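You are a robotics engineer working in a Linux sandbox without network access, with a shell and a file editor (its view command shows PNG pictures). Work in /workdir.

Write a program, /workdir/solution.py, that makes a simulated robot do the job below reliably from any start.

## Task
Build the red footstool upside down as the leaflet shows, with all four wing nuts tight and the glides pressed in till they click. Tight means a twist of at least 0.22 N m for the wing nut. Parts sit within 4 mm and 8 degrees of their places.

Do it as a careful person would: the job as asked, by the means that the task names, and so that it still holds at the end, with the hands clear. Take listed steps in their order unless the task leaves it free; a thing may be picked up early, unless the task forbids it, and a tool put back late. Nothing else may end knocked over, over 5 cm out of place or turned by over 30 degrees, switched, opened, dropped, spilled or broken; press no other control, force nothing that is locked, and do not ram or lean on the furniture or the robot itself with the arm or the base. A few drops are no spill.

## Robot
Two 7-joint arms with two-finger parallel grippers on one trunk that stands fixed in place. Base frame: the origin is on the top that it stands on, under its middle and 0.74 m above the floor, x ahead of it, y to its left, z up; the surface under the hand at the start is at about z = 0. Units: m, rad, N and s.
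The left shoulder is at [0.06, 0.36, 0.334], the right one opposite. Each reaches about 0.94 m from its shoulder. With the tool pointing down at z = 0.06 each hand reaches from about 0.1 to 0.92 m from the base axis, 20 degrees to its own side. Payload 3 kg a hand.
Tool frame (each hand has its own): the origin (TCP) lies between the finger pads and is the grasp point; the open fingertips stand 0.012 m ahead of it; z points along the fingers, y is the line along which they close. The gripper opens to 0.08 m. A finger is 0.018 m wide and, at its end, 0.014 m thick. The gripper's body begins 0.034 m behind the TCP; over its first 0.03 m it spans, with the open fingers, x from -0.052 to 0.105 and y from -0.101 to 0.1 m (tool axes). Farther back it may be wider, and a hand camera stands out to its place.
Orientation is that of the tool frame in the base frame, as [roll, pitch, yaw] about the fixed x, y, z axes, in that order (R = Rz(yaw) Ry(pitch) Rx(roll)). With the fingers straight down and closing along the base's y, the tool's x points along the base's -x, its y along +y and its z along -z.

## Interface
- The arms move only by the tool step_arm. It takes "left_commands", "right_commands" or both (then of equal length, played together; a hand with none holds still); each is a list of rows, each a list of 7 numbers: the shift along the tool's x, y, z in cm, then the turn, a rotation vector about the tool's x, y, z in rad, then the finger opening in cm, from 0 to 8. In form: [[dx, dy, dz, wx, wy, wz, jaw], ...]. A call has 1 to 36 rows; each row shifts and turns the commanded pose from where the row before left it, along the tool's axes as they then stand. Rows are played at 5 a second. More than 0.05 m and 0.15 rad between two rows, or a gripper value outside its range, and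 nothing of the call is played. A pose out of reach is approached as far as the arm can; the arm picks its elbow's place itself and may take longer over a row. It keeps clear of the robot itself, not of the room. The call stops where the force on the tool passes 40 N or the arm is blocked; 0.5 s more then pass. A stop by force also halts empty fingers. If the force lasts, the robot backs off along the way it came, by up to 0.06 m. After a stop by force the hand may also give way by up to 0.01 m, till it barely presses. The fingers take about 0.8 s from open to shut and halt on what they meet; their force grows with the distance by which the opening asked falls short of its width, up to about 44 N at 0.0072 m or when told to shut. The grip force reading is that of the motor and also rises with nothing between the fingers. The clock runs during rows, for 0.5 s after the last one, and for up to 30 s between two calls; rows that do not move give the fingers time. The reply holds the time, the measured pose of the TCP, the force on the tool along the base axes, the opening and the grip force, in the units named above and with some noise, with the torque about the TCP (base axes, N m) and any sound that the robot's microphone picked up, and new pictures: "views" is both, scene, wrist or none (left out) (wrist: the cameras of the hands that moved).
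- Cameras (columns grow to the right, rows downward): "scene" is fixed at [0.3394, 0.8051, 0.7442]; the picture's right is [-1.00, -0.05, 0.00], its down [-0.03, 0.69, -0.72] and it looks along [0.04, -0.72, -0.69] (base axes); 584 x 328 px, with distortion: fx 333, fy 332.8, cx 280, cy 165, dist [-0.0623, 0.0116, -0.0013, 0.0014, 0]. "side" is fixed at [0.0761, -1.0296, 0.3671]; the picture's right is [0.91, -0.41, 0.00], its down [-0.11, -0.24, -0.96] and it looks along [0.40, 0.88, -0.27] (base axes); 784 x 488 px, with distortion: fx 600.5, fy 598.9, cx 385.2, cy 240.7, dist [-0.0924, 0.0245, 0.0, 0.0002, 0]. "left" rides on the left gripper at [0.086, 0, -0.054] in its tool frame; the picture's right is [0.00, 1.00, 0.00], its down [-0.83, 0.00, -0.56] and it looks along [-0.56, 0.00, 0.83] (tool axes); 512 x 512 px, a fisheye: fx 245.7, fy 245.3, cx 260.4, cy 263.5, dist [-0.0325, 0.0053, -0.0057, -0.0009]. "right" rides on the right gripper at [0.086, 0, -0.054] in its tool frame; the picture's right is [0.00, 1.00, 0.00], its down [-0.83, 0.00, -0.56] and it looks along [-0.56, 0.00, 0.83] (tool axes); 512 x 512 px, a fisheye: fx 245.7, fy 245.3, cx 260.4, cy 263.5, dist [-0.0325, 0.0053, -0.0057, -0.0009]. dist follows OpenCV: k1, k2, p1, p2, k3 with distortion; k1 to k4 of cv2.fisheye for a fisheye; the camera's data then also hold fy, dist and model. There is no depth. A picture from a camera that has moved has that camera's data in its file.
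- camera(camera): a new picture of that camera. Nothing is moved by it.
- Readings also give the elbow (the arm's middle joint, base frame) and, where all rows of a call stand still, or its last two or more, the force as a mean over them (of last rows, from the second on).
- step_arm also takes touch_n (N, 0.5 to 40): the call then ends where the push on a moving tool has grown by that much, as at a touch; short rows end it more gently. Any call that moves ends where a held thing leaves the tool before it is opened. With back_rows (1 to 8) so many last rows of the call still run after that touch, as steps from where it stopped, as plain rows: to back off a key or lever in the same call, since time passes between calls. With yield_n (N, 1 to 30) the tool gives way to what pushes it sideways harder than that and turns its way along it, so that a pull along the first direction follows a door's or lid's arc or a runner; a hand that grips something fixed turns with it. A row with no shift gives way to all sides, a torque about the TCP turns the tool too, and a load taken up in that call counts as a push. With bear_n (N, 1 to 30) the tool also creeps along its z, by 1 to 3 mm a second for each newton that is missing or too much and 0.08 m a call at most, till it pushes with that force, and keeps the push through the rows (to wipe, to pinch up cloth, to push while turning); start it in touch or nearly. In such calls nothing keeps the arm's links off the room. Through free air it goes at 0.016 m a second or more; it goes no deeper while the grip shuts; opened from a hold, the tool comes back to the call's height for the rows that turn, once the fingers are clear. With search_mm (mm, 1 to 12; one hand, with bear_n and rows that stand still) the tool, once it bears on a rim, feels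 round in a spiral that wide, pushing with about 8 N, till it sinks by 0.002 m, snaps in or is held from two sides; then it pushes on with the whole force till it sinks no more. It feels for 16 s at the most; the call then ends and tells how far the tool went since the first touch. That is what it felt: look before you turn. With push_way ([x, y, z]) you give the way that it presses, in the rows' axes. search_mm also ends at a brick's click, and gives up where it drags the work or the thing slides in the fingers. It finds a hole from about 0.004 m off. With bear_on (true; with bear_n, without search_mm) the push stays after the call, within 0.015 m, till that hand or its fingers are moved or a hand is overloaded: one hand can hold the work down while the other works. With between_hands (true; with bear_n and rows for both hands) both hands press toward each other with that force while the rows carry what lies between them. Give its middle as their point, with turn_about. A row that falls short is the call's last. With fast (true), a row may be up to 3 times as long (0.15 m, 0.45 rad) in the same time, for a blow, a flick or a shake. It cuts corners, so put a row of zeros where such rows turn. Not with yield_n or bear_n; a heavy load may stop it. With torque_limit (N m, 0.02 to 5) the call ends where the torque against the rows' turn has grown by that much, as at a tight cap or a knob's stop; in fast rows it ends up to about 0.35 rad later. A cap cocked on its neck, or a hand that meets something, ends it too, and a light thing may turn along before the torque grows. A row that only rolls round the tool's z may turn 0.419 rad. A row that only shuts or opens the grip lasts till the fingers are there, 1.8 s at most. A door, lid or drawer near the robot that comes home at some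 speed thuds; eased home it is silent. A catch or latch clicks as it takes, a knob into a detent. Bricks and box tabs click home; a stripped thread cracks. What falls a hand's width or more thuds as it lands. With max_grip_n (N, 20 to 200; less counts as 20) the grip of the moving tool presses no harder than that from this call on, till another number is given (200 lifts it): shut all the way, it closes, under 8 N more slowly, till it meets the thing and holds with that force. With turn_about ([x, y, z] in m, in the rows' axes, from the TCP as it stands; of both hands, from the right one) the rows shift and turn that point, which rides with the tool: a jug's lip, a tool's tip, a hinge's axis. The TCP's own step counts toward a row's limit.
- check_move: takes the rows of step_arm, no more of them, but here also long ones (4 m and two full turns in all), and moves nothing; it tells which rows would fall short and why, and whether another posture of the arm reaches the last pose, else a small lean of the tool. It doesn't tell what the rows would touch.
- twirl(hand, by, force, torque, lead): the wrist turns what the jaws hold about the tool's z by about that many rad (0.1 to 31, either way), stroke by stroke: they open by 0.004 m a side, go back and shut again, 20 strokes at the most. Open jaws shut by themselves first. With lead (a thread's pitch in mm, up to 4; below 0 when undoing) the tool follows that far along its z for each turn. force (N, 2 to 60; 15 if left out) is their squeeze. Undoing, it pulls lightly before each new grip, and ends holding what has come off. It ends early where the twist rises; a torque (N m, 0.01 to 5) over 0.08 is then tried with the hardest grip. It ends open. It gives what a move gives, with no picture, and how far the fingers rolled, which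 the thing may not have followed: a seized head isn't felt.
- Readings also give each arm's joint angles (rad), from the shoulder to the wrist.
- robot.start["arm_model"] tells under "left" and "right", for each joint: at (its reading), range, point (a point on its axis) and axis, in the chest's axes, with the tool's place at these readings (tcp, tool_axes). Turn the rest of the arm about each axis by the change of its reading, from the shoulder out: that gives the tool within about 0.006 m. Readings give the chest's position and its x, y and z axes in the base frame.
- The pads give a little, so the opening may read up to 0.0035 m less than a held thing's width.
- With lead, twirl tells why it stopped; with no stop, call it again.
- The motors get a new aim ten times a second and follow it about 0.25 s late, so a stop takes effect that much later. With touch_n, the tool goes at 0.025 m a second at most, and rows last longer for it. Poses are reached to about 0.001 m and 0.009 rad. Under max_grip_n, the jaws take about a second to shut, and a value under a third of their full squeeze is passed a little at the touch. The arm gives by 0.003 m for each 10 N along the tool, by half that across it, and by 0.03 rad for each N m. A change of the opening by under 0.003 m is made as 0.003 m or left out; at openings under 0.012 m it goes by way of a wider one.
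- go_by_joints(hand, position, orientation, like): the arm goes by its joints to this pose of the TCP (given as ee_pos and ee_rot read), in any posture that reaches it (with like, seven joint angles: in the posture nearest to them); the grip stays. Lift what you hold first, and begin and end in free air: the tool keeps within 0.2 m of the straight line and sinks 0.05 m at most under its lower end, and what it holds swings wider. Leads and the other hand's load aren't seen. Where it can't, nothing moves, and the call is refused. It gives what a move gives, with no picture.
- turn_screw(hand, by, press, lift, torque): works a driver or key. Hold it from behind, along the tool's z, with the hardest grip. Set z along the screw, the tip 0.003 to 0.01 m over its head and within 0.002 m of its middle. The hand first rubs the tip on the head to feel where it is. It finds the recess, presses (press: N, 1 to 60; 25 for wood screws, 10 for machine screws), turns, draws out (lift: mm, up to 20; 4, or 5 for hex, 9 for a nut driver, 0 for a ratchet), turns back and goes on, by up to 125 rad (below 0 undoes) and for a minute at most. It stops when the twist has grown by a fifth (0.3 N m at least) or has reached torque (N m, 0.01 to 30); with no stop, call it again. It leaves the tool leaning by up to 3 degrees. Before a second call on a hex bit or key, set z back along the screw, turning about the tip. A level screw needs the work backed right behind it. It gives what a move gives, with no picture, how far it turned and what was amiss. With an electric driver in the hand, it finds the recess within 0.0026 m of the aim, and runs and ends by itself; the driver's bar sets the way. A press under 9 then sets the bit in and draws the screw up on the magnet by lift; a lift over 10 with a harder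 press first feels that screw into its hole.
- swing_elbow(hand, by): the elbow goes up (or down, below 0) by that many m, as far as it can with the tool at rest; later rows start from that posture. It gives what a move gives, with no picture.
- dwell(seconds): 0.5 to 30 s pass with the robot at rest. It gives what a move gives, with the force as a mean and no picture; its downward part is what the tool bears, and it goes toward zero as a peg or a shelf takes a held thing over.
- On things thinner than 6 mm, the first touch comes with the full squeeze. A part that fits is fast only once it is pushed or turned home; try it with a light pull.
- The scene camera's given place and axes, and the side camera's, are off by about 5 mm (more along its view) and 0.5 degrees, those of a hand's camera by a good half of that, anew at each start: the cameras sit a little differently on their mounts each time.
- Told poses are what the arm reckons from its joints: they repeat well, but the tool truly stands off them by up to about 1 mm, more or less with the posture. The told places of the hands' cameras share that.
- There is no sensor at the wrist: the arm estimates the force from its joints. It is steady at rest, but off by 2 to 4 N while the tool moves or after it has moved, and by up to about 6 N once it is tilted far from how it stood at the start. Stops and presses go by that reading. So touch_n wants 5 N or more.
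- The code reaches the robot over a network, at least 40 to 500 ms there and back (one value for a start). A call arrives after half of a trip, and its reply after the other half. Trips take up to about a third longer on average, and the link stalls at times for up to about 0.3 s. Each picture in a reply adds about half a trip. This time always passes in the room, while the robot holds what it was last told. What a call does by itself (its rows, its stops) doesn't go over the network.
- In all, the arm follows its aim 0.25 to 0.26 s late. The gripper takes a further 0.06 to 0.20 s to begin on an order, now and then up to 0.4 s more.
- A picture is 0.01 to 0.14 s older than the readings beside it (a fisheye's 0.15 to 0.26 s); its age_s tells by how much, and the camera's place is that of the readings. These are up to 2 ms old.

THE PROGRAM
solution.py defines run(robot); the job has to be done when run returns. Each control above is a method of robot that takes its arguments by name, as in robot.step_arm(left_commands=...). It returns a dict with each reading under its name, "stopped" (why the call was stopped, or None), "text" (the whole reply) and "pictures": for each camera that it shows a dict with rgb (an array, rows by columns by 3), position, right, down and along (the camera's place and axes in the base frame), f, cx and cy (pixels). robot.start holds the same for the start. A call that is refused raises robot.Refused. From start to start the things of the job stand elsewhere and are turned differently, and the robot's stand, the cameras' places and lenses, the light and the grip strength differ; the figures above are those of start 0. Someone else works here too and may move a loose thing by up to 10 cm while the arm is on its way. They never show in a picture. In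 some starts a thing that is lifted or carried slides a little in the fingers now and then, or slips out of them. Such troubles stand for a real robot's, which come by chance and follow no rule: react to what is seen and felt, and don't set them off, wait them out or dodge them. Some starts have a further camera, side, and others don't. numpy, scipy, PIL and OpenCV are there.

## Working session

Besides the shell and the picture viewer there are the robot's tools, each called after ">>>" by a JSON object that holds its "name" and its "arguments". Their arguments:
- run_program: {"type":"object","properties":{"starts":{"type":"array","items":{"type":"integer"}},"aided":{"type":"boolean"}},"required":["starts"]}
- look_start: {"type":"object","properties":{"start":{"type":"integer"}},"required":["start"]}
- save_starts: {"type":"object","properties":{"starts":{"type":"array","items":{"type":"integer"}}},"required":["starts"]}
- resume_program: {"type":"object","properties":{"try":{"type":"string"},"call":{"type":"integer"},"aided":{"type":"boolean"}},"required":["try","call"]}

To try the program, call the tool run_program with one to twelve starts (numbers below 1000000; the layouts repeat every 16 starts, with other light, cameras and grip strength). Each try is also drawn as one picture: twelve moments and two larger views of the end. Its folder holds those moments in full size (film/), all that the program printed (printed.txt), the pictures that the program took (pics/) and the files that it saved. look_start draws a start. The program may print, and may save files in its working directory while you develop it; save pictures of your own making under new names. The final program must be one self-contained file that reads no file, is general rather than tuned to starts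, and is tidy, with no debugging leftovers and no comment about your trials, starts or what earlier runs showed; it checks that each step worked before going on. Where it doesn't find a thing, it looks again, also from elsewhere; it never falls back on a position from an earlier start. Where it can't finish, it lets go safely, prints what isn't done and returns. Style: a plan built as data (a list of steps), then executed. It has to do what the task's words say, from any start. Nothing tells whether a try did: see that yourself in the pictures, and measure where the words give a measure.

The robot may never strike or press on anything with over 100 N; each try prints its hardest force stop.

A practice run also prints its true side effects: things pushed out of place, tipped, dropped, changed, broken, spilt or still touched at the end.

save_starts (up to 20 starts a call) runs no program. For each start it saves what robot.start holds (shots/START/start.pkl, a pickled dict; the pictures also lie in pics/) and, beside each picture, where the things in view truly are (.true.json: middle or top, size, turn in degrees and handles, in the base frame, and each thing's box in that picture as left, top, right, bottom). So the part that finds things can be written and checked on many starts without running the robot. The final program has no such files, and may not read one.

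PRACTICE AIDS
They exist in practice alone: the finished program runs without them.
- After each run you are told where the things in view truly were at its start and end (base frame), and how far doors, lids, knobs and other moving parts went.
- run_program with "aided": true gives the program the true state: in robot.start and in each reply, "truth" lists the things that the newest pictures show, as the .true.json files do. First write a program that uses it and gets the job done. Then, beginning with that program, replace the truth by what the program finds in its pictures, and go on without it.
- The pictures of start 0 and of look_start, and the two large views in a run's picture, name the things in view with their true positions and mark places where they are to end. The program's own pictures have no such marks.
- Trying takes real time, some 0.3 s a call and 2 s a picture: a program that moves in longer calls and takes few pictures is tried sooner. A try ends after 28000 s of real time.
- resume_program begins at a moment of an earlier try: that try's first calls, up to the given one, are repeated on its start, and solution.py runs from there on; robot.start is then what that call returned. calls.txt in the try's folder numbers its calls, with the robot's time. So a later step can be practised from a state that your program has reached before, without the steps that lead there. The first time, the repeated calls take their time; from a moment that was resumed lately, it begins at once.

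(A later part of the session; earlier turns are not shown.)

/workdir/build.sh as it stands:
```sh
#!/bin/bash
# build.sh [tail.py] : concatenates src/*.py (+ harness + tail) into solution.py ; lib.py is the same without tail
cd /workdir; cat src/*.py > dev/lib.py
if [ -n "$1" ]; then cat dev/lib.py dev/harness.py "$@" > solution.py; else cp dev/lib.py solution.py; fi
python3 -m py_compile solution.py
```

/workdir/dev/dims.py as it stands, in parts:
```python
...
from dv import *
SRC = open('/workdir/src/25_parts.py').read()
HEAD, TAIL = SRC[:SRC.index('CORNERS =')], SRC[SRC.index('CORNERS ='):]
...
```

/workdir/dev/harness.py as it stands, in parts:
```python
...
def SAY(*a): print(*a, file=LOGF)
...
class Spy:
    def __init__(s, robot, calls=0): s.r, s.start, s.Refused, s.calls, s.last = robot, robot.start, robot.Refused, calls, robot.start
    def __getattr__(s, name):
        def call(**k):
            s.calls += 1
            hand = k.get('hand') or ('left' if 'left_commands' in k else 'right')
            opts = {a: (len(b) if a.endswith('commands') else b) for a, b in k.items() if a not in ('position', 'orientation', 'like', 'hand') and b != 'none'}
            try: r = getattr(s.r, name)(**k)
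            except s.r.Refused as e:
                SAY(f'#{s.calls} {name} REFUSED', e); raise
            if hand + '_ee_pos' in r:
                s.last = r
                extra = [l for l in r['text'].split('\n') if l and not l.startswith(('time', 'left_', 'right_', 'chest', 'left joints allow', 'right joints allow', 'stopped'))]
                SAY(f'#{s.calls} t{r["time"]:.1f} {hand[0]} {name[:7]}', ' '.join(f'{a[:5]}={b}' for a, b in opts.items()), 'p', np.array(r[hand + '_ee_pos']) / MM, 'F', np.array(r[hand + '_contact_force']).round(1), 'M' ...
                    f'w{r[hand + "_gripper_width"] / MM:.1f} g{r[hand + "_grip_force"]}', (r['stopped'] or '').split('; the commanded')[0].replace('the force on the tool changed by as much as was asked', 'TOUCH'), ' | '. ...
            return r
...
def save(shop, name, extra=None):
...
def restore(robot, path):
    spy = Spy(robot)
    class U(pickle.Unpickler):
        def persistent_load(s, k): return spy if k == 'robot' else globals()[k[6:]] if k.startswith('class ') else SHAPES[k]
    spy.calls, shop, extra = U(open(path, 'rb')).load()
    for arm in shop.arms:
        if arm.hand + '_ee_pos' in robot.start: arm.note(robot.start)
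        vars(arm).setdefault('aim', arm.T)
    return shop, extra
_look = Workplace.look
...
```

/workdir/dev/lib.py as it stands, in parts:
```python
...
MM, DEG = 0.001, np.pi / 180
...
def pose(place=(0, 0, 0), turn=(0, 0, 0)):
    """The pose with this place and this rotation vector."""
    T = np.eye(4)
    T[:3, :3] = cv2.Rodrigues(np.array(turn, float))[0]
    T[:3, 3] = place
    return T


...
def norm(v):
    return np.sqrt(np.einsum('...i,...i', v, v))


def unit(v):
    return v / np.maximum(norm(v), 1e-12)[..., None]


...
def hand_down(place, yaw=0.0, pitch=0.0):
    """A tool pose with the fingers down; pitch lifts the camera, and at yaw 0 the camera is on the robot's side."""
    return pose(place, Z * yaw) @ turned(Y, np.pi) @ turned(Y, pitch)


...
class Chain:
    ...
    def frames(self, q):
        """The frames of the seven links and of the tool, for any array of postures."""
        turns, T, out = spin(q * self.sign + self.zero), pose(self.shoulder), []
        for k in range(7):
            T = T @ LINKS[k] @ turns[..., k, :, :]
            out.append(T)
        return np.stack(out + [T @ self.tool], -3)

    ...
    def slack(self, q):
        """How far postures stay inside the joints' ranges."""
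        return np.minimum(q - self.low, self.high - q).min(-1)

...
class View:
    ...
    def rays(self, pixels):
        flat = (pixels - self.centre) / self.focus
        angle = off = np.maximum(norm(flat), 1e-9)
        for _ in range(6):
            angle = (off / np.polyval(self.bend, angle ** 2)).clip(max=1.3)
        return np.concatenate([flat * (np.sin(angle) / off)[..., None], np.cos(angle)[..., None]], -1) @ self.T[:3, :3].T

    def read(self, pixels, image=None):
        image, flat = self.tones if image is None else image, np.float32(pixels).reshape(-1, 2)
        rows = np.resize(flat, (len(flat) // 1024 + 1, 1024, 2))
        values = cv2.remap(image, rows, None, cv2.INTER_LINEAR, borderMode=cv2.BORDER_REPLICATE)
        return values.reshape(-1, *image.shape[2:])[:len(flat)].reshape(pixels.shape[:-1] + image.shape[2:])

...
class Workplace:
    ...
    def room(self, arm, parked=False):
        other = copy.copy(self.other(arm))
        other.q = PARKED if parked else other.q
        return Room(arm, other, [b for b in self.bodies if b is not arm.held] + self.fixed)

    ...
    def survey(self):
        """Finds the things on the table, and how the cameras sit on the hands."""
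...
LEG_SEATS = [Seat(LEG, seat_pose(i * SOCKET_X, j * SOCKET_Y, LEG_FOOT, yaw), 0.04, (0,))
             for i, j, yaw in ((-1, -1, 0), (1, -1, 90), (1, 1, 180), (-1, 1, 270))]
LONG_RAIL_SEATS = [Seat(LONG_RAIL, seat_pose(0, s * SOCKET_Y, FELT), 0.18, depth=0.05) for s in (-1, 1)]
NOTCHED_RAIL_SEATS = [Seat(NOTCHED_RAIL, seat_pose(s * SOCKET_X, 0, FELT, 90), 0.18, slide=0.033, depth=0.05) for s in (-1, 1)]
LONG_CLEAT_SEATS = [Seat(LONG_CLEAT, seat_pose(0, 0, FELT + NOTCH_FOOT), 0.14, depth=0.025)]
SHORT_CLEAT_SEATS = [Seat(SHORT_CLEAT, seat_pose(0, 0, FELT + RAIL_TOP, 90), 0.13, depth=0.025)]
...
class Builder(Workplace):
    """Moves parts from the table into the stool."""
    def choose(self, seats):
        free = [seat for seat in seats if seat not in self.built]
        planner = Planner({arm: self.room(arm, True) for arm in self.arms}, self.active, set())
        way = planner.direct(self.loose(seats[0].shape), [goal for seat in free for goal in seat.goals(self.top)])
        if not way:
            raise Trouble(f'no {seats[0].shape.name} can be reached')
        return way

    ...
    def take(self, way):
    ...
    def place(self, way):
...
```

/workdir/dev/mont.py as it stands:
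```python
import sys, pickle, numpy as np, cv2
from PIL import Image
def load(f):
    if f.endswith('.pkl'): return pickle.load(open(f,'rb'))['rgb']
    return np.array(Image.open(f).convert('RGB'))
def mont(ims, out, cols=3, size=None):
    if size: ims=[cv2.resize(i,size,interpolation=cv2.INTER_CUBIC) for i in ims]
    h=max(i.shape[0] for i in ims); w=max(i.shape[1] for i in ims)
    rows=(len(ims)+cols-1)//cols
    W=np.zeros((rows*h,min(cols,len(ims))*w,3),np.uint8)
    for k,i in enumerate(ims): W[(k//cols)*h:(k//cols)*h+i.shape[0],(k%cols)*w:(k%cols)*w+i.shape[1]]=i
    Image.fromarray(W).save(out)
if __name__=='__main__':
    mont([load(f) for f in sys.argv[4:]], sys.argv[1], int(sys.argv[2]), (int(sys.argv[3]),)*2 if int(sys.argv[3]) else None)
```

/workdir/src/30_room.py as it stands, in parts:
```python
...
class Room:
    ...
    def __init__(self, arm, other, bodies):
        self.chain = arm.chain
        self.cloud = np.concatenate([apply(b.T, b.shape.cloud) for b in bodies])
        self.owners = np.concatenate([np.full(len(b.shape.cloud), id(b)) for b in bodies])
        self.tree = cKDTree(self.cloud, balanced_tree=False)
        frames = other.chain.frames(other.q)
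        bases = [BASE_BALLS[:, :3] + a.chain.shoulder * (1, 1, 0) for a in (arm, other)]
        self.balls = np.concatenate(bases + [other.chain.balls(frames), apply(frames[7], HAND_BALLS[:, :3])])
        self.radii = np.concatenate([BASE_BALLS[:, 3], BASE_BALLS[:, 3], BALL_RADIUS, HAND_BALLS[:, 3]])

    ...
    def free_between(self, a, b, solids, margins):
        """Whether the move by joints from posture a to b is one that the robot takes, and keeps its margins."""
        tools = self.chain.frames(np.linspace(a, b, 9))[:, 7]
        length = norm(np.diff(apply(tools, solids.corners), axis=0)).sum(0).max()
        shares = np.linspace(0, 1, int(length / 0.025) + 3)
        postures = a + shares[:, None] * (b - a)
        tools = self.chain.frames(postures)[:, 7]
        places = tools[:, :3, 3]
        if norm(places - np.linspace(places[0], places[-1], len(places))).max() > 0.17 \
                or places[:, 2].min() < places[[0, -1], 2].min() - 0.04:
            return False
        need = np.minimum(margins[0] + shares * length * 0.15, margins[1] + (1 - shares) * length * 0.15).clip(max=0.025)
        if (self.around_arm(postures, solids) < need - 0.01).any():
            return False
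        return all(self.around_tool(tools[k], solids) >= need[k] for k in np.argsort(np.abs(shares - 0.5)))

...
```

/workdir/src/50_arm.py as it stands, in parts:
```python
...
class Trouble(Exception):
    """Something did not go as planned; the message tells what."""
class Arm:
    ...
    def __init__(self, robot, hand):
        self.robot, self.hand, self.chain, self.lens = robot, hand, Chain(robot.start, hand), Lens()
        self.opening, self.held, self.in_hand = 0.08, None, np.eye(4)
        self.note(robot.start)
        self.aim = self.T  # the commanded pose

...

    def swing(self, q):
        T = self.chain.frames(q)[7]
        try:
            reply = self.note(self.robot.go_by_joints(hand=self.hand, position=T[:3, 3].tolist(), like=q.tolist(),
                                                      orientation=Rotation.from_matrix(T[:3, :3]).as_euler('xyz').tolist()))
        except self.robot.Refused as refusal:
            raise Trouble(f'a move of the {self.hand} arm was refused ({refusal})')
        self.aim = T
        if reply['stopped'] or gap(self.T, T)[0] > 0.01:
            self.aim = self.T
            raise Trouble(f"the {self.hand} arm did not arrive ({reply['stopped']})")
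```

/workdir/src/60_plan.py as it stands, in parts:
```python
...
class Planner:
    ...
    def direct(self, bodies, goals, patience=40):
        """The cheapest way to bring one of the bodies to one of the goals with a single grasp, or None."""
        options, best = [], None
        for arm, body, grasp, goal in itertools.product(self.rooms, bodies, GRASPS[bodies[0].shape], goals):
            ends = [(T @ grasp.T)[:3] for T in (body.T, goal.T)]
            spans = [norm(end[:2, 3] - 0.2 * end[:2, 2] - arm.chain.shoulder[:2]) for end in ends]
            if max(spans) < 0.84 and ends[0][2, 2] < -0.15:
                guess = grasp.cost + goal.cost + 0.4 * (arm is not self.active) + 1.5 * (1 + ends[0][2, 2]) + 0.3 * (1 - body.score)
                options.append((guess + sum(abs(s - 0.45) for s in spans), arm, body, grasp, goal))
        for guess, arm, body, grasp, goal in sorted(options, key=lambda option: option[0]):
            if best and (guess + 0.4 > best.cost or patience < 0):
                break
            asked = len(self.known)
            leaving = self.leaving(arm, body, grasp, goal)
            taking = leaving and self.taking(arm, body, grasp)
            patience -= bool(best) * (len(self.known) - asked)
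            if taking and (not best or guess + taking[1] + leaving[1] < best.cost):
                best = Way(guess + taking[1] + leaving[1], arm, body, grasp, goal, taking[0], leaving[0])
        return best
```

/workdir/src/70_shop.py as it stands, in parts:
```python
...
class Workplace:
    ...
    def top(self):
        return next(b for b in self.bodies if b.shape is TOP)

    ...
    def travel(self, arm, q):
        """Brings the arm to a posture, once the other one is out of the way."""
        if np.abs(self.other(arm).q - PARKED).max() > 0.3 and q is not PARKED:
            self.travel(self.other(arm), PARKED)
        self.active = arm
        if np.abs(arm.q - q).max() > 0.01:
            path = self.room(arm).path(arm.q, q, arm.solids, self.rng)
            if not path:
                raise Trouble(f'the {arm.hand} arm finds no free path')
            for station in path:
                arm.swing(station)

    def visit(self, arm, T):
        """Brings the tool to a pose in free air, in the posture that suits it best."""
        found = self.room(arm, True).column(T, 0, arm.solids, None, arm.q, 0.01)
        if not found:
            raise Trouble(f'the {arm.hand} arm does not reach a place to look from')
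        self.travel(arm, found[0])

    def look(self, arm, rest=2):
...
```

View /workdir/pics/tmp.png

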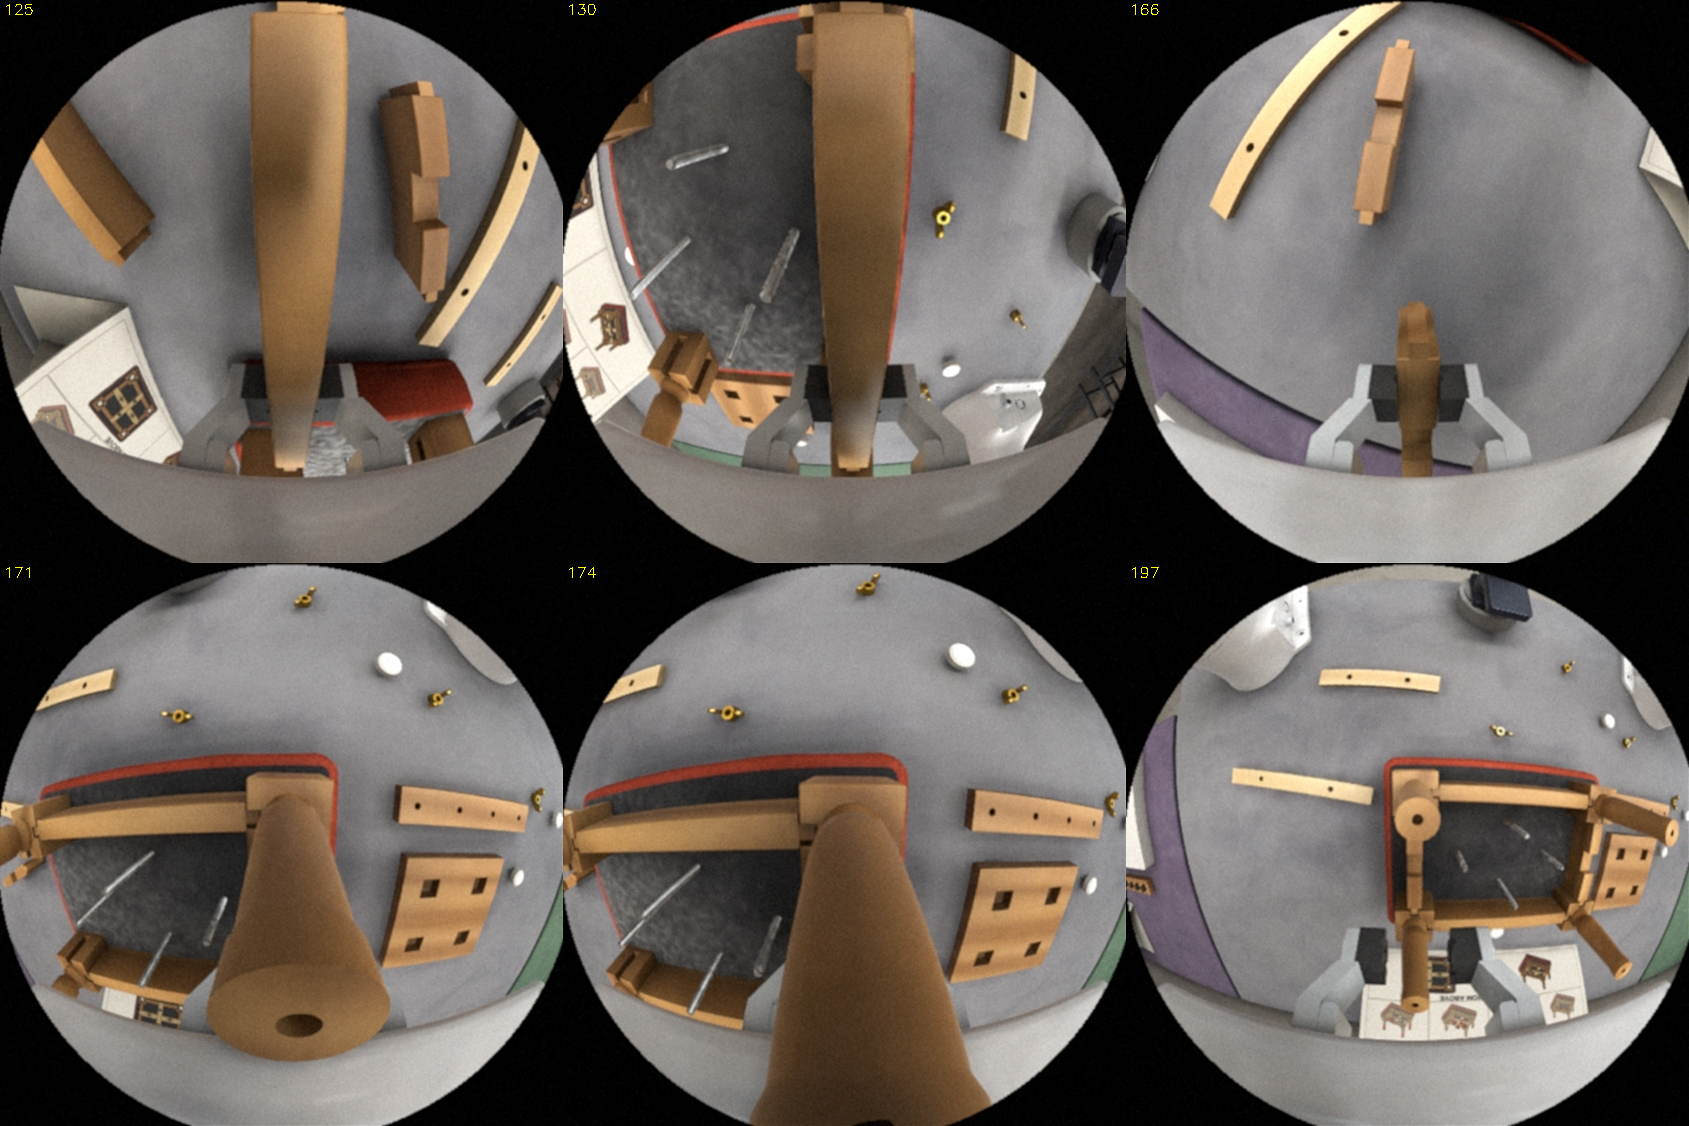

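```bash
cd /workdir && grep '^#' runs/012_start14/log.txt | tail -5 | cut -c1-200; cat > dev/ck.py <<'EOF'
import sys; sys.path.insert(0,'/workdir/dev')
from dv import *
import glob
SHAPES = {k: v for k, v in vars(lib).items() if isinstance(v, Shape)}
SHAPES.update({f'{k}{i}': s for k, v in list(vars(lib).items()) if k.endswith('_SEATS') for i, s in enumerate(v)})
def ck(run,name):
    class U(pickle.Unpickler):
        def persistent_load(s, k): return None if k == 'robot' else vars(lib)[k[6:]] if k.startswith('class ') else SHAPES[k]
    calls,shop,extra=U(open(glob.glob(f'/workdir/runs/{run}*/{name}.pkl')[0],'rb')).load()
    return shop
EOF
python3 - <<'EOF'
import sys; sys.path.insert(0,'/workdir/dev')
from ck import *
shop=ck('012','notched1'); way=shop.choose(LONG_CLEAT_SEATS)
shop=ck('012','took_lcleat0'); arm=shop.active
path=shop.room(arm).path(arm.q,way.over_goal,arm.solids,shop.rng)
print(arm.q); 
for a,b in zip([arm.q]+path,path):
    tools=arm.chain.frames(np.linspace(a,b,11))[:,7]; p=tools[:,:3,3]
    d=unit(p[-1]-p[0]); off=(p-p[0])-np.outer((p-p[0])@d,d)
    print(b, p[-1], norm(off).max(), p[:,2].min(), arm.chain.slack(b))
EOF
```

```text
#204 t350.0 r step_ar right=1 p [ 297.8 -253.9   12.9] F [-0.4  0.   1.2] M [-0.17  0.09 -0.06] w23.0 g35.7  
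#205 t351.4 r step_ar right=4 p [ 298.  -254.3   78.3] F [-1.7  1.8 -2.5] M [-0.22 -0.04 -0.05] w23.0 g35.9  
#206 t352.4 r step_ar right=2 views=wrist p [ 298.  -254.3   78.1] F [-1.8  1.8 -2.8] M [-0.21 -0.06 -0.05] w23.0 g35.9  
#207 t355.0 r go_by_j  p [ 463.1 -355.9   88.2] F [-0.6  1.3 -3. ] M [-0.38 -0.33 -0.09] w23.0 g36.2  
#208 go_by_joints REFUSED it found no way there; nothing moved
[ 0.955  0.258 -0.682  2.641 -2.628 -0.339 -1.576]
[ 1.105  0.286 -0.988  2.637 -2.624  0.323 -1.656] [ 0.463 -0.356  0.088] 0.017081622867823974 0.06622029650622305 0.2378821642188944
[ 0.582 -0.206 -0.638  2.262 -1.456  0.123 -1.089] [ 0.655 -0.339  0.443] 0.0543048085892335 0.087637591837912 0.6990615669157079
[ 0.71  -0.154  0.118  2.458  0.019  0.841 -0.774] [ 0.372 -0.021  0.256] 0.0683053498121345 0.25563758454961427 0.5792188388268826
```

```bash
cd /workdir && head -2 runs/012_start14/calls.txt; tail -3 runs/012_start14/calls.txt; python3 - <<'EOF'
s=open('src/30_room.py').read()
s=s.replace("        self.chain = arm.chain\n","        self.chain, self.refused = arm.chain, arm.refused\n")
s=s.replace('''and keeps its margins."""
''','''and keeps its margins."""
        if any(np.abs(move - (a, b)).max() < 0.15 for move in self.refused):
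            return False
''')
open('src/30_room.py','w').write(s)
s=open('src/50_arm.py').read()
s=s.replace("self.opening, self.held, self.in_hand = 0.08, None, np.eye(4)","self.opening, self.held, self.in_hand, self.refused = 0.08, None, np.eye(4), []")
s=s.replace("""    def swing(self, q):
""","""    def swing(self, q):
        \"\"\"Goes by the joints to a posture; tells whether the arm is there, and notes a move that it will not make.\"\"\"
""")
s=s.replace("""        except self.robot.Refused as refusal:
            raise Trouble(f'a move of the {self.hand} arm was refused ({refusal})')
""","""        except self.robot.Refused:
            self.refused.append(np.array([self.q, q]))
            return False
""")
s=s.rstrip('\n')+"\n        return np.abs(self.q - q).max() < 0.2\n"
open('src/50_arm.py','w').write(s)
s=open('src/70_shop.py').read()
a=s.index("        if np.abs(arm.q - q).max() > 0.01:"); b=s.index("    def visit(")
s=s[:a]+'''        for _ in range(6):
            path = self.room(arm).path(arm.q, q, arm.solids, self.rng) if np.abs(arm.q - q).max() > 0.01 else []
            if path is None:
                break
            if all(arm.swing(station) for station in path):
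                return
        raise Trouble(f'the {arm.hand} arm finds no free path')

'''+s[b:]
open('src/70_shop.py','w').write(s)
s=open('dev/harness.py').read()
s=s.replace("        vars(arm).setdefault('aim', arm.T)\n","        vars(arm).setdefault('aim', arm.T); vars(arm).setdefault('refused', [])\n")
s=s.replace("REFUSED', e); raise","REFUSED', e, np.array(s.last[hand + '_joint angles']), np.array(k.get('like', 0))); raise")
s=s.replace("                s.last = r\n","                s.last = r\n                if 'like' in k and np.abs(np.array(r[hand + '_joint angles']) - k['like']).max() > 0.15: SAY('  OTHER POSTURE', np.array(r[hand + '_joint angles']), np.array(k['like']))\n")
open('dev/harness.py','w').write(s)
s=open('dev/ck.py').read()
s=s.replace("    return shop","    for a in shop.arms: vars(a).setdefault('aim', a.T); vars(a).setdefault('refused', [])\n    return shop")
open('dev/ck.py','w').write(s)
EOF
cat > dev/t1.py <<'EOF'

def run(robot):
    try:
        shop, _ = restore(robot, '/workdir/runs/012_start14/notched1.pkl')
        for name, seats in (('lcleat', LONG_CLEAT_SEATS), ('scleat', SHORT_CLEAT_SEATS)):
            for k in range(len(seats)):
                way = shop.choose(seats)
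                shop.take(way); save(shop, f'took_{name}{k}')
                shop.place(way); save(shop, f'{name}{k}')
        arm = shop.active
        for yaw, pitch, back, z in ((0, 0, 0.04, 0.26), (90, 10, 0.03, 0.27), (-80, 10, 0.03, 0.27), (40, 30, 0.0, 0.27), (-40, 30, 0.0, 0.27)):
            T = hand_down(shop.top.T[:3, 3] + Z * z, yaw * DEG, pitch * DEG) @ pose((-back, 0, 0))
            shop.visit(arm, T); shop.look(arm, 3)
        save(shop, 'looked')
    except Exception:
        SAY(traceback.format_exc())
EOF
./build.sh dev/t1.py
```

```text
1 2.7 s go_by_joints
2 3.8 s go_by_joints
205 351.4 s step_arm
206 352.4 s step_arm
207 355.0 s go_by_joints
```

>>> {"name": "resume_program", "arguments": {"try": "012_start14", "call": 197}}

```text
start 14: the program ran to its end; ended at 381 s after 24 calls; force stops 0; side effects: none; picture: runs/013_start14/film.png
truly, at the start (base frame, m): padded footstool top middle [0.372, 0.005, 0.069], turned -89.0 degrees; turned leg middle [0.609, 0.327, 0.089], turned -161.0 degrees; turned leg middle [0.469, 0.434, 0.089], turned -169.0 degrees; turned leg middle [0.191, 0.445, 0.089], turned -25.0 degrees; turned leg middle [0.534, 0.182, 0.089], turned 85.0 degrees; long rail middle [0.448, -0.252, 0.024], turned -86.0 degrees; long rail middle [0.594, -0.323, 0.024], turned 127.0 degrees; notched rail middle [0.381, -0.293, 0.024], turned 107.0 degrees; notched rail middle [0.464, -0.419, 0.024], turned -63.0 degrees; long cleat middle [0.293, -0.279, 0.006], turned -101.0 degrees; short cleat middle [0.147, -0.157, 0.006], turned 84.0 degrees; wing nut middle [0.186, 0.263, 0.01], turned 135.0 degrees; wing nut middle [0.217, 0.011, 0.01], turned 76.0 degrees; wing nut middle [0.087,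 0.128, 0.01], turned -35.0 degrees; wing nut middle [0.271, 0.453, 0.01], turned 169.0 degrees; floor glide middle [0.292, 0.52, 0.011], turned 50.0 degrees
truly, at the end (base frame, m): padded footstool top middle [0.372, 0.005, 0.069], turned -89.0 degrees; turned leg middle [0.298, -0.106, 0.144], turned 1.0 degrees; turned leg middle [0.445, 0.117, 0.144], turned -179.0 degrees; turned leg middle [0.295, 0.114, 0.144], turned -91.0 degrees; turned leg middle [0.449, -0.104, 0.144], turned 90.0 degrees; long rail middle [0.296, 0.005, 0.092], turned -89.0 degrees; long rail middle [0.594, -0.285, 0.024], turned 51.0 degrees; notched rail middle [0.373, -0.105, 0.092], turned -179.0 degrees; notched rail middle [0.371, 0.115, 0.092], turned 1.0 degrees; long cleat middle [0.372, 0.005, 0.11], turned 91.0 degrees; short cleat middle [0.147, -0.157, 0.006], turned 84.0 degrees; wing nut middle [0.186, 0.263, 0.01], turned 135.0 degrees; wing nut middle [0.217, 0.011, 0.01], turned 76.0 degrees; wing nut middle [0.087, 0.128, 0.01], turned -35.0 degrees; wing nut middle [0.271, 0.453, 0.01], turned 169.0 degrees; floor glide middle [0.292, 0.52, 0.011], turned 50.0 degrees
```

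```bash
cd /workdir; grep -v '^#' runs/013_start14/log.txt | cut -c1-150; grep -E 'TOUCH|stopped|REFUSED' runs/013_start14/log.txt | cut -c1-200; ls runs/013_start14/v* | sed 's/.*\///' | tr '\n' ' '
```

```text
  part long cleat score 0.96 at [ 292.95 -279.63    0.05] yaw -101.3 tilt 0.0 moved [1.09 0.97 0.02] [ 0.   -0.   -0.12]
  held long cleat score 0.81 at [ 293.01 -279.93   65.68] yaw -101.5 tilt 0.1 moved [ 0.04  0.25 -0.54] [0.03 0.11 0.19]
== saved took_lcleat0 at call 206, cpu 2
  held long cleat score 0.78 at [370.94   4.57 243.51] yaw 90.7 tilt 0.6 moved [ 0.71  0.43 -0.31] [0.06 0.13 0.1 ]
  top top score 0.84 at [371.13   5.24   0.4 ] yaw 90.8 tilt 0.3 moved [0.43 0.4  0.4 ] [ 0.01 -0.04 -0.21]
  held long cleat score 0.68 at [371.15   5.85 138.55] yaw 90.8 tilt 0.2 moved [-0.4  -0.03 -0.  ] [-0.01 -0.16 -0.11]
  top top score 0.73 at [371.06   5.21   0.28] yaw 90.7 tilt 0.2 moved [-0.07  0.08 -0.13] [-0.02 -0.04 -0.03]
depth [ 0.18 -0.35  1.95]
  top top score 0.85 at [371.28   4.93   0.58] yaw 90.7 tilt 0.2 moved [-0.32 -0.2   0.3 ] [-0.   -0.02 -0.  ]
  seated long cleat score 0.75 at [371.32   4.9  104.74] yaw 90.8 tilt 0.1 moved [-0.39 -0.1   1.67] [ 0.04 -0.11  0.03]
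== saved lcleat0 at call 220, cpu 4
Traceback (most recent call last):
  File "solution.py", line 1588, in run
    shop.take(way); save(shop, f'took_{name}{k}')
    ~~~~~~~~~^^^^^
  File "solution.py", line 1485, in take
    self.travel(arm, way.over_part)
    ~~~~~~~~~~~^^^^^^^^^^^^^^^^^^^^
  File "solution.py", line 1366, in travel
    raise Trouble(f'the {arm.hand} arm finds no free path')
<run_path>.Trouble: the right arm finds no free path

#208 go_by_joints REFUSED it found no way there; nothing moved [ 1.05  0.27 -0.93  2.63 -2.63  0.33 -1.65] [ 0.58 -0.21 -0.63  2.26 -1.47  0.12 -1.07]
#209 go_by_joints REFUSED it found no way there; nothing moved [ 1.05  0.27 -0.93  2.63 -2.63  0.33 -1.65] [ 0.84 -0.7  -0.73  2.65 -1.33  0.75 -0.77]
#216 t373.0 r step_ar right=12 touch=8 p [372.3 -21.2 116.9] F [-0.9  1.3  0.3] M [-0.15  0.13 -0.2 ] w23.0 g36.8 stopped in row 12 (right hand): TOUCH 
v201.pkl v206.pkl v212.pkl v214.pkl v217.pkl v220.pkl 
```

```bash
cd /workdir
python3 - <<'EOF'
s=open('src/60_plan.py').read()
s=s.replace("0.4 * (arm is not self.active)","0.1 * (arm is not self.active)")
s=s.replace("sum(abs(s - 0.45) for s in spans)","sum(abs(s - 0.5) + 12 * max(0, 0.34 - s) for s in spans)")
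s=s.replace("""            leaving = self.leaving(arm, body, grasp, goal)
            taking = leaving and self.taking(arm, body, grasp)
""","""            taking = self.taking(arm, body, grasp)
            leaving = taking and self.leaving(arm, body, grasp, goal)
""").replace("if taking and (not best","if leaving and (not best")
open('src/60_plan.py','w').write(s)
s=open('src/25_parts.py').read()
print(s[:900])
EOF
cat > dev/t1.py <<'EOF'

def run(robot):
    try:
        shop = Builder(Spy(robot))
        shop.survey(); save(shop, 'survey')
        for name, seats in (('leg', LEG_SEATS), ('long', LONG_RAIL_SEATS), ('notched', NOTCHED_RAIL_SEATS), ('lcleat', LONG_CLEAT_SEATS), ('scleat', SHORT_CLEAT_SEATS)):
            for k in range(len(seats)):
                way = shop.choose(seats)
                shop.take(way)
                shop.place(way); save(shop, f'{name}{k}')
        arm = shop.active
        for yaw, pitch, back, z in ((0, 0, 0.04, 0.26), (90, 10, 0.03, 0.27), (-80, 10, 0.03, 0.27), (40, 30, 0.0, 0.27), (-40, 30, 0.0, 0.27)):
            T = hand_down(shop.top.T[:3, 3] + Z * z, yaw * DEG, pitch * DEG) @ pose((-back, 0, 0))
            shop.visit(arm, T); shop.look(arm, 3)
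        save(shop, 'looked')
    except Exception:
        SAY(traceback.format_exc())
EOF
./build.sh dev/t1.py
```

```text
# ---------------------------------------------------------------- the parts (mm, z up from the foot, as they are built in)

FELT, FELT_X, FELT_Y, FELT_RIM = 67.2, 275.0, 205.0, 67.4
CORD, CORD_X, CORD_Y, CORD_Z = 8.0, 140.65, 105.7, 65.0
SOCKET_X, SOCKET_Y, SOCKET = 110.0, 75.0, 21.7
STUD, STUD_X, STUD_Y, LOW_STUD, HIGH_STUD = 5.2, 58.0, 40.0, 126.0, 138.0
TENON, TENON_TOP, BLOCK, BLOCK_TOP, LEG_TOP = 20.0, 13.5, 44.0, 62.5, 178.0
SLOT, SLOT_FOOT, SLOT_DEPTH = 9.5, 21.0, 8.0
SHAFT_LOW, SHAFT_HIGH, BEAD, BORE = 28.5, 21.5, 24.3, 5.5
RAIL, RAIL_TOP, TONGUE, TONGUE_FOOT, TONGUE_LENGTH = 16.0, 47.6, 7.4, 10.0, 6.7
NOTCH, NOTCH_FOOT = 26.6, 35.3
CLEAT, CLEAT_TOP, CLEAT_HOLE = 24.0, 11.8, 7.4
HUB_LOW, HUB_HIGH, HUB_TOP, NUT_HOLE, WING = 14.0, 12.0, 11.0, 6.0, 3.5
STEM, STEM_TOP, CAP, CAP_FACE, FACE_TOP, GLIDE_TOP = 5.4, 13.0, 24.0, 23.6, 19.6, 22.0
PLATE_SIDE, PLATE_TOP, PLATE_PITCH, PLATE_
```

>>> {"name": "run_program", "arguments": {"starts": [14,4,2]}}

```text
start 14: the program ran to its end; ended at 377 s after 218 calls; force stops 0; side effects: none; picture: runs/014_start14/film.png
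truly, at the start (base frame, m): padded footstool top middle [0.372, 0.005, 0.069], turned -89.0 degrees; turned leg middle [0.609, 0.327, 0.089], turned -161.0 degrees; turned leg middle [0.469, 0.434, 0.089], turned -169.0 degrees; turned leg middle [0.191, 0.445, 0.089], turned -25.0 degrees; turned leg middle [0.534, 0.182, 0.089], turned 85.0 degrees; long rail middle [0.448, -0.252, 0.024], turned -86.0 degrees; long rail middle [0.594, -0.323, 0.024], turned 127.0 degrees; notched rail middle [0.381, -0.293, 0.024], turned 107.0 degrees; notched rail middle [0.464, -0.419, 0.024], turned -63.0 degrees; long cleat middle [0.293, -0.279, 0.006], turned -101.0 degrees; short cleat middle [0.147, -0.157, 0.006], turned 84.0 degrees; wing nut middle [0.186, 0.263, 0.01], turned 135.0 degrees; wing nut middle [0.217, 0.011, 0.01], turned 76.0 degrees; wing nut middle [0.087, 0.128, 0.01], turned -35.0 degrees; wing nut middle [0.271, 0.453, 0.01], turned 169.0 degrees; floor glide middle [0.292, 0.52, 0.011], turned 50.0 degrees
truly, at the end (base frame, m): padded footstool top middle [0.372, 0.005, 0.069], turned -89.0 degrees; turned leg middle [0.446, 0.116, 0.144], turned -180.0 degrees; turned leg middle [0.449, -0.104, 0.144], turned 91.0 degrees; turned leg middle [0.296, 0.115, 0.144], turned -89.0 degrees; turned leg middle [0.299, -0.106, 0.144], turned 1.0 degrees; long rail middle [0.297, 0.005, 0.092], turned 91.0 degrees; long rail middle [0.447, 0.006, 0.092], turned 91.0 degrees; notched rail middle [0.373, -0.105, 0.092], turned -179.0 degrees; notched rail middle [0.37, 0.116, 0.092], turned 1.0 degrees; long cleat middle [0.372, 0.005, 0.11], turned -89.0 degrees; short cleat middle [0.225, -0.206, 0.006], turned 69.0 degrees; wing nut middle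 [0.186, 0.263, 0.01], turned 135.0 degrees; wing nut middle [0.217, 0.011, 0.01], turned 76.0 degrees; wing nut middle [0.087, 0.128, 0.01], turned -35.0 degrees; wing nut middle [0.271, 0.453, 0.01], turned 169.0 degrees; floor glide middle [0.292, 0.52, 0.011], turned 50.0 degrees

start 4: the program ran to its end; ended at 300 s after 169 calls; force stops 0; side effects: none; picture: runs/014_start4/film.png
truly, at the start (base frame, m): padded footstool top middle [0.362, -0.204, 0.069], turned -92.0 degrees; turned leg middle [0.333, 0.258, 0.089], turned 92.0 degrees; turned leg middle [0.175, 0.204, 0.089], turned 180.0 degrees; turned leg middle [0.564, 0.017, 0.089], turned 76.0 degrees; turned leg middle [0.531, -0.09, 0.089], turned 156.0 degrees; long rail middle [0.455, -0.487, 0.024], turned -86.0 degrees; long rail middle [0.522, -0.473, 0.024], turned -96.0 degrees; notched rail middle [0.182, -0.24, 0.024], turned 108.0 degrees; notched rail middle [0.405, -0.596, 0.024], turned -100.0 degrees; long cleat middle [0.314, -0.512, 0.006], turned -90.0 degrees; short cleat middle [0.186, -0.509, 0.006], turned 44.0 degrees; wing nut middle [0.453, -0.03, 0.01], turned 3.0 degrees; wing nut middle [0.671, 0.047, 0.01], turned 122.0 degrees; wing nut middle [0.553, 0.166, 0.01], turned -14.0 degrees; wing nut middle [0.134, -0.032, 0.01], turned -83.0 degrees; floor glide middle [0.115, 0.03, 0.011], turned 49.0 degrees
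truly, at the end (base frame, m): padded footstool top middle [0.362, -0.204, 0.069], turned -92.0 degrees; turned leg middle [0.434, -0.316, 0.144], turned 88.0 degrees; turned leg middle [0.284, -0.312, 0.144], turned -2.0 degrees; turned leg middle [0.29, -0.092, 0.144], turned -91.0 degrees; turned leg middle [0.441, -0.095, 0.144], turned 179.0 degrees; long rail middle [0.287, -0.203, 0.092], turned 89.0 degrees; long rail middle [0.437, -0.206, 0.092], turned 89.0 degrees; notched rail middle [0.182, -0.24, 0.024], turned 108.0 degrees; notched rail middle [0.365, -0.093, 0.092], turned -1.0 degrees; long cleat middle [0.314, -0.512, 0.006], turned -90.0 degrees; short cleat middle [0.186, -0.509, 0.006], turned 44.0 degrees; wing nut middle [0.453, -0.03, 0.01], turned 3.0 degrees; wing nut middle [0.671, 0.047, 0.01], turned 122.0 degrees; wing nut middle [0.553, 0.166, 0.01], turned -14.0 degrees; wing nut middle [0.134, -0.032, 0.01], turned -83.0 degrees; floor glide middle [0.115, 0.03, 0.011], turned 49.0 degrees

start 2: the program ran to its end; ended at 72 s after 30 calls; force stops 0; side effects: none; picture: runs/014_start2/film.png
truly, at the start (base frame, m): padded footstool top middle [0.252, -0.081, 0.069], turned -176.0 degrees; turned leg middle [0.4, 0.429, 0.089], turned -172.0 degrees; turned leg middle [0.058, 0.099, 0.089], turned -122.0 degrees; turned leg middle [0.543, 0.327, 0.089], turned 93.0 degrees; turned leg middle [0.491, -0.087, 0.089], turned -178.0 degrees; long rail middle [0.452, -0.451, 0.024], turned -171.0 degrees; long rail middle [0.556, -0.367, 0.024], turned 177.0 degrees; notched rail middle [0.409, -0.282, 0.024], turned -108.0 degrees; notched rail middle [0.45, -0.554, 0.024], turned -47.0 degrees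; long cleat middle [0.307, -0.42, 0.006], turned -86.0 degrees; short cleat middle [0.192, -0.406, 0.006], turned 103.0 degrees; wing nut middle [0.256, 0.356, 0.01], turned -52.0 degrees; wing nut middle [0.152, 0.217, 0.01], turned 108.0 degrees; wing nut middle [0.189, 0.143, 0.01], turned -111.0 degrees; wing nut middle [0.428, 0.082, 0.01], turned -75.0 degrees; floor glide middle [0.025, 0.222, 0.011], turned -65.0 degrees
truly, at the end (base frame, m): padded footstool top middle [0.252, -0.081, 0.069], turned -176.0 degrees; turned leg middle [0.4, 0.429, 0.089], turned -172.0 degrees; turned leg middle [0.058, 0.099, 0.089], turned -122.0 degrees; turned leg middle [0.543, 0.327, 0.089], turned 93.0 degrees; turned leg middle [0.491, -0.087, 0.089], turned -178.0 degrees; long rail middle [0.452, -0.451, 0.024], turned -171.0 degrees; long rail middle [0.556, -0.367, 0.024], turned 177.0 degrees; notched rail middle [0.409, -0.282, 0.024], turned -108.0 degrees; notched rail middle [0.45, -0.554, 0.024], turned -47.0 degrees; long cleat middle [0.307, -0.42, 0.006], turned -86.0 degrees; short cleat middle [0.192, -0.406, 0.006], turned 103.0 degrees; wing nut middle [0.256, 0.356, 0.01], turned -52.0 degrees; wing nut middle [0.152, 0.217, 0.01], turned 108.0 degrees; wing nut middle [0.189, 0.143, 0.01], turned -111.0 degrees; wing nut middle [0.428, 0.082, 0.01], turned -75.0 degrees; floor glide middle [0.025, 0.222, 0.011], turned -65.0 degrees
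```

```bash
cd /workdir; for n in 14 4 2; do echo == $n; grep -E '^depth|Trouble|REFUSED|OTHER|looked|Error' runs/014_start$n/log.txt | cut -c1-170; done
```

```text
== 14
depth [0.28 0.05 1.03]
  OTHER POSTURE [ 1.11 -0.04 -0.35  2.11 -0.01  1.07 -0.16] [ 0.95 -0.04 -0.2   2.11 -0.    1.07 -0.16]
depth [ 0.16 -0.36  2.  ]
depth [0.5  0.09 0.79]
depth [-0.1   0.14  2.06]
depth [ 0.13 -0.08  0.04]
depth [1.12 0.78 1.08]
depth [-0.19 -0.06 33.23]
depth [-0.37 -0.51 32.67]
depth [-0.17 -0.16  9.54]
    raise Trouble(f"the {self.hand} arm did not arrive ({reply['stopped']})")
<run_path>.Trouble: the left arm did not arrive (stopped (left hand): the held thing left the tool; the commanded pose is now the measured one)
== 4
depth [0.93 0.9  1.03]
depth [-0.04 -0.4   1.78]
  OTHER POSTURE [ 0.19  0.03  0.26  1.76 -0.01  1.31 -0.82] [ 0.43  0.02  0.01  1.76 -0.    1.31 -0.82]
depth [0.06 0.02 1.89]
depth [-0.37  0.04  1.85]
depth [0.29 0.46 0.89]
depth [ 0.35 -0.11  0.81]
depth [-0.21 -0.35 32.23]
    raise Trouble(f'no {seats[0].shape.name} can be reached')
<run_path>.Trouble: no notched rail can be reached
== 2
  OTHER POSTURE [ 0.38  0.02  0.18  2.31 -0.01  0.81 -3.13] [ 0.69  0.02 -0.12  2.32  0.    0.8  -3.14]
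  OTHER POSTURE [ 0.38  0.02  0.18  2.31 -0.01  0.81 -3.13] [ 0.69  0.02 -0.12  2.32  0.    0.8  -3.14]
  OTHER POSTURE [ 0.38  0.02  0.18  2.31 -0.01  0.81 -3.13] [ 0.69  0.02 -0.12  2.32  0.    0.8  -3.14]
  OTHER POSTURE [ 0.38  0.02  0.18  2.31 -0.01  0.81 -3.13] [ 0.69  0.02 -0.12  2.32  0.    0.8  -3.14]
  OTHER POSTURE [ 0.38  0.02  0.18  2.31 -0.01  0.81 -3.13] [ 0.69  0.02 -0.12  2.32  0.    0.8  -3.14]
  OTHER POSTURE [ 0.38  0.02  0.18  2.31 -0.01  0.81 -3.13] [ 0.69  0.02 -0.12  2.32  0.    0.8  -3.14]
    raise Trouble(f'the {arm.hand} arm finds no free path')
<run_path>.Trouble: the right arm finds no free path
```

```bash
cd /workdir; sed -n '/saved notched1/,$p' runs/014_start14/log.txt | grep -v '^  File\|^    ' | cut -c1-210
```

```text
== saved notched1 at call 185, cpu 27
#186 t324.0 l step_ar left_=1 p [311.6 752.2 614.1] F [0.1 0.1 0.2] M [ 0.05  0.12 -0.07] w40.3 g0.1  
#187 t325.7 r go_by_j  p [ 483.2 -286.9  488.2] F [-1.3  1.6 -0.3] M [-0.15  0.15 -0.04] w24.2 g0.1  
#188 t328.2 r go_by_j  p [ 311.4 -752.6  614.8] F [-0.2  1.6 -1.6] M [-0.19 -0.01 -0.09] w24.2 g0.2  
#189 t331.1 l go_by_j  p [640.2 520.8 541.3] F [-1.2  0.9  1.2] M [ 0.05 -0.11 -0.16] w40.3 g0.1  
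#190 t332.9 l go_by_j  p [677.2  44.4 436.7] F [1.3 4.  0.2] M [-0.23  0.2  -0.29] w40.3 g0.1  
#191 t335.6 l go_by_j  p [ 287.8 -303.4   78.3] F [-1.   3.  -0.3] M [-0.24 -0.11 -0.07] w40.3 g0.0  
#192 t337.3 l step_ar left_=2 views=wrist p [ 286.7 -303.3   78.3] F [-0.2  2.   1. ] M [-0.13  0.   -0.06] w40.3 g0.0  
  part long cleat score 0.97 at [ 293.39 -279.02    0.05] yaw 78.7 tilt 0.0 moved [-0.52 -1.32  0.02] [-0.    0.   -0.01]
#193 t338.4 l step_ar left_=2 p [ 288.7 -305.1   43.7] F [0.  2.1 0.2] M [-0.18  0.01 -0.17] w40.3 g0.1  
#194 t340.4 l step_ar left_=7 touch=10 p [ 288.4 -304.3   13.2] F [0.2 0.5 0.9] M [ 0.   -0.07 -0.03] w40.3 g0.1  
#195 t341.6 l step_ar left_=1 p [ 288.4 -304.2   13. ] F [0.2 0.6 0.9] M [ 0.03 -0.05 -0.03] w23.0 g35.6  
#196 t343.0 l step_ar left_=4 p [ 288.3 -304.8   78. ] F [-1.1  2.5 -0.6] M [-0.25 -0.09 -0.17] w23.0 g36.2  
#197 t344.0 l step_ar left_=2 views=wrist p [ 288.3 -304.8   77.7] F [-0.1  3.1 -0.5] M [-0.29 -0.11 -0.16] w23.0 g35.7  
  held long cleat score 0.84 at [ 293.95 -279.89   64.78] yaw 78.8 tilt 0.1 moved [-0.14  0.72 -0.04] [ 0.13  0.02 -0.1 ]
#198 t346.1 l go_by_j  p [ 332.6 -223.6  316.7] F [-0.3  1.   1.2] M [ 0.05 -0.07 -0.09] w23.0 g35.9  
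#199 t347.9 l go_by_j  p [372.5 -20.2 255.4] F [-0.2  0.6  0.4] M [-0.03 -0.08 -0.07] w23.0 g36.3  
#200 t348.9 l step_ar left_=2 views=wrist p [372.3 -20.7 255.3] F [-0.3  0.6  0.4] M [-0.02 -0.09 -0.07] w23.0 g36.0  
  held long cleat score 0.79 at [372.94   5.9  242.62] yaw 90.8 tilt 0.5 moved [ 1.16  0.27 -0.41] [ 0.04 -0.11  0.08]
  top top score 0.88 at [373.15   4.78  -0.04] yaw 90.8 tilt 0.3 moved [-0.12 -1.49  0.  ] [-0.   -0.06 -0.09]
#201 t351.9 l step_ar left_=11 p [372.6 -20.8 150.6] F [-0.4  0.9  0.9] M [-0.11  0.08  0.07] w23.0 g36.0  
#202 t352.7 l step_ar left_=1 views=wrist p [372.4 -20.7 150.7] F [-0.3  0.9  0.9] M [-0.1   0.06  0.07] w23.0 g35.6  
  held long cleat score 0.90 at [372.9    4.75 137.96] yaw 90.8 tilt 0.3 moved [-1.17 -0.15  0.02] [-0.03  0.37  0.02]
  top top score 0.56 at [373.64   4.85  -0.04] yaw 90.8 tilt 0.4 moved [ 0.07 -0.46  0.  ] [-0.02  0.01  0.  ]
#203 t353.8 l step_ar left_=2 p [372.1 -19.8 145.5] F [-0.7  0.9  0.4] M [-0.04 -0.13  0.08] w23.0 g35.7  
#204 t356.3 l step_ar left_=11 touch=8 p [372.9 -20.2 124.7] F [-0.7  1.3  1.2] M [-0.08 -0.04 -0.1 ] w23.0 g35.8 stopped in row 9 (left hand): TOUCH 
#205 t357.1 l step_ar left_=1 views=wrist p [372.9 -20.1 124.8] F [-0.8  1.4  1.1] M [-0.09 -0.06 -0.09] w23.0 g35.7  
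depth [-0.17 -0.16  9.54]
#206 t358.7 l step_ar left_=1 p [372.9 -20.2 124.8] F [-1.4  1.5  1.8] M [-0.16 -0.19  0.02] w32.2 g0.1  
#207 t360.9 l step_ar left_=8 p [372.4 -19.3 264.8] F [-0.5  1.6 -1. ] M [-0.11 -0.06 -0.19] w32.2 g0.1  
#208 t361.9 l step_ar left_=2 views=wrist p [372.4 -19.5 264.5] F [-0.5  1.6 -1.2] M [-0.12 -0.05 -0.17] w32.2 g0.0  
  top top score 0.94 at [373.16   5.32   0.12] yaw 90.8 tilt 0.3 moved [0.39 0.38 0.16] [ 0.08 -0.08 -0.02]
  seated long cleat score 0.85 at [373.29   5.69 104.15] yaw 90.7 tilt 0.0 moved [-0.17 -0.07  1.53] [-0.05 -0.25 -0.07]
== saved lcleat0 at call 208, cpu 29
#209 t364.5 l step_ar left_=1 p [372.4 -19.5 264.5] F [-0.5  1.5 -1.1] M [-0.12 -0.07 -0.2 ] w40.0 g0.0  
#210 t365.8 l go_by_j  p [309.9 -92.  370.5] F [ 2.4  2.  -2.9] M [-0.11  0.31 -0.12] w40.0 g0.0  
#211 t367.7 l go_by_j  p [ 143.5 -180.2   79.6] F [0.9 0.4 1.2] M [ 0.12  0.04 -0.04] w40.0 g0.1  
#212 t368.7 l step_ar left_=2 views=wrist p [ 143.8 -180.4   79.7] F [1.3 0.2 0.8] M [ 0.15  0.08 -0.05] w40.0 g0.0  
  part short cleat score 0.94 at [ 148.48 -157.51    0.02] yaw -96.6 tilt 0.0 moved [0.54 1.88 0.03] [ 0.   -0.    0.01]
#213 t369.8 l step_ar left_=2 p [ 146.2 -181.5   44.1] F [ 0.3  2.  -0.8] M [-0.15  0.06  0.02] w40.0 g0.0  
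#214 t371.8 l step_ar left_=7 touch=10 p [ 146.  -181.8   14.5] F [-0.7  1.2  1.3] M [-0.08 -0.04  0.02] w40.0 g0.1  
#215 t373.0 l step_ar left_=1 p [ 146.  -181.8   14.4] F [-0.7  1.2  1.3] M [-0.05 -0.03  0.01] w23.0 g36.1  
#216 t374.4 l step_ar left_=4 p [ 145.3 -181.2   79.2] F [ 0.7  0.8 -0.5] M [ 0.06  0.09 -0.06] w23.0 g35.9  
#217 t375.4 l step_ar left_=2 views=wrist p [ 145.6 -181.3   79.1] F [ 0.8  0.9 -0.5] M [ 0.06  0.08 -0.07] w23.0 g35.6  
  held short cleat score 0.66 at [ 149.07 -157.07   65.15] yaw -96.5 tilt 0.4 moved [ 0.01  1.   -0.54] [ 0.12 -0.1  -0.14]
#218 t377.4 l go_by_j  p [ 216.2 -154.1  264.4] F [-0.4  2.  -0.8] M [-0.17 -0.01 -0.12] w0.0 g27.3 stopped (left hand): the held thing left the tool heard: thud
Traceback (most recent call last):
<run_path>.Trouble: the left arm did not arrive (stopped (left hand): the held thing left the tool; the commanded pose is now the measured one)
```

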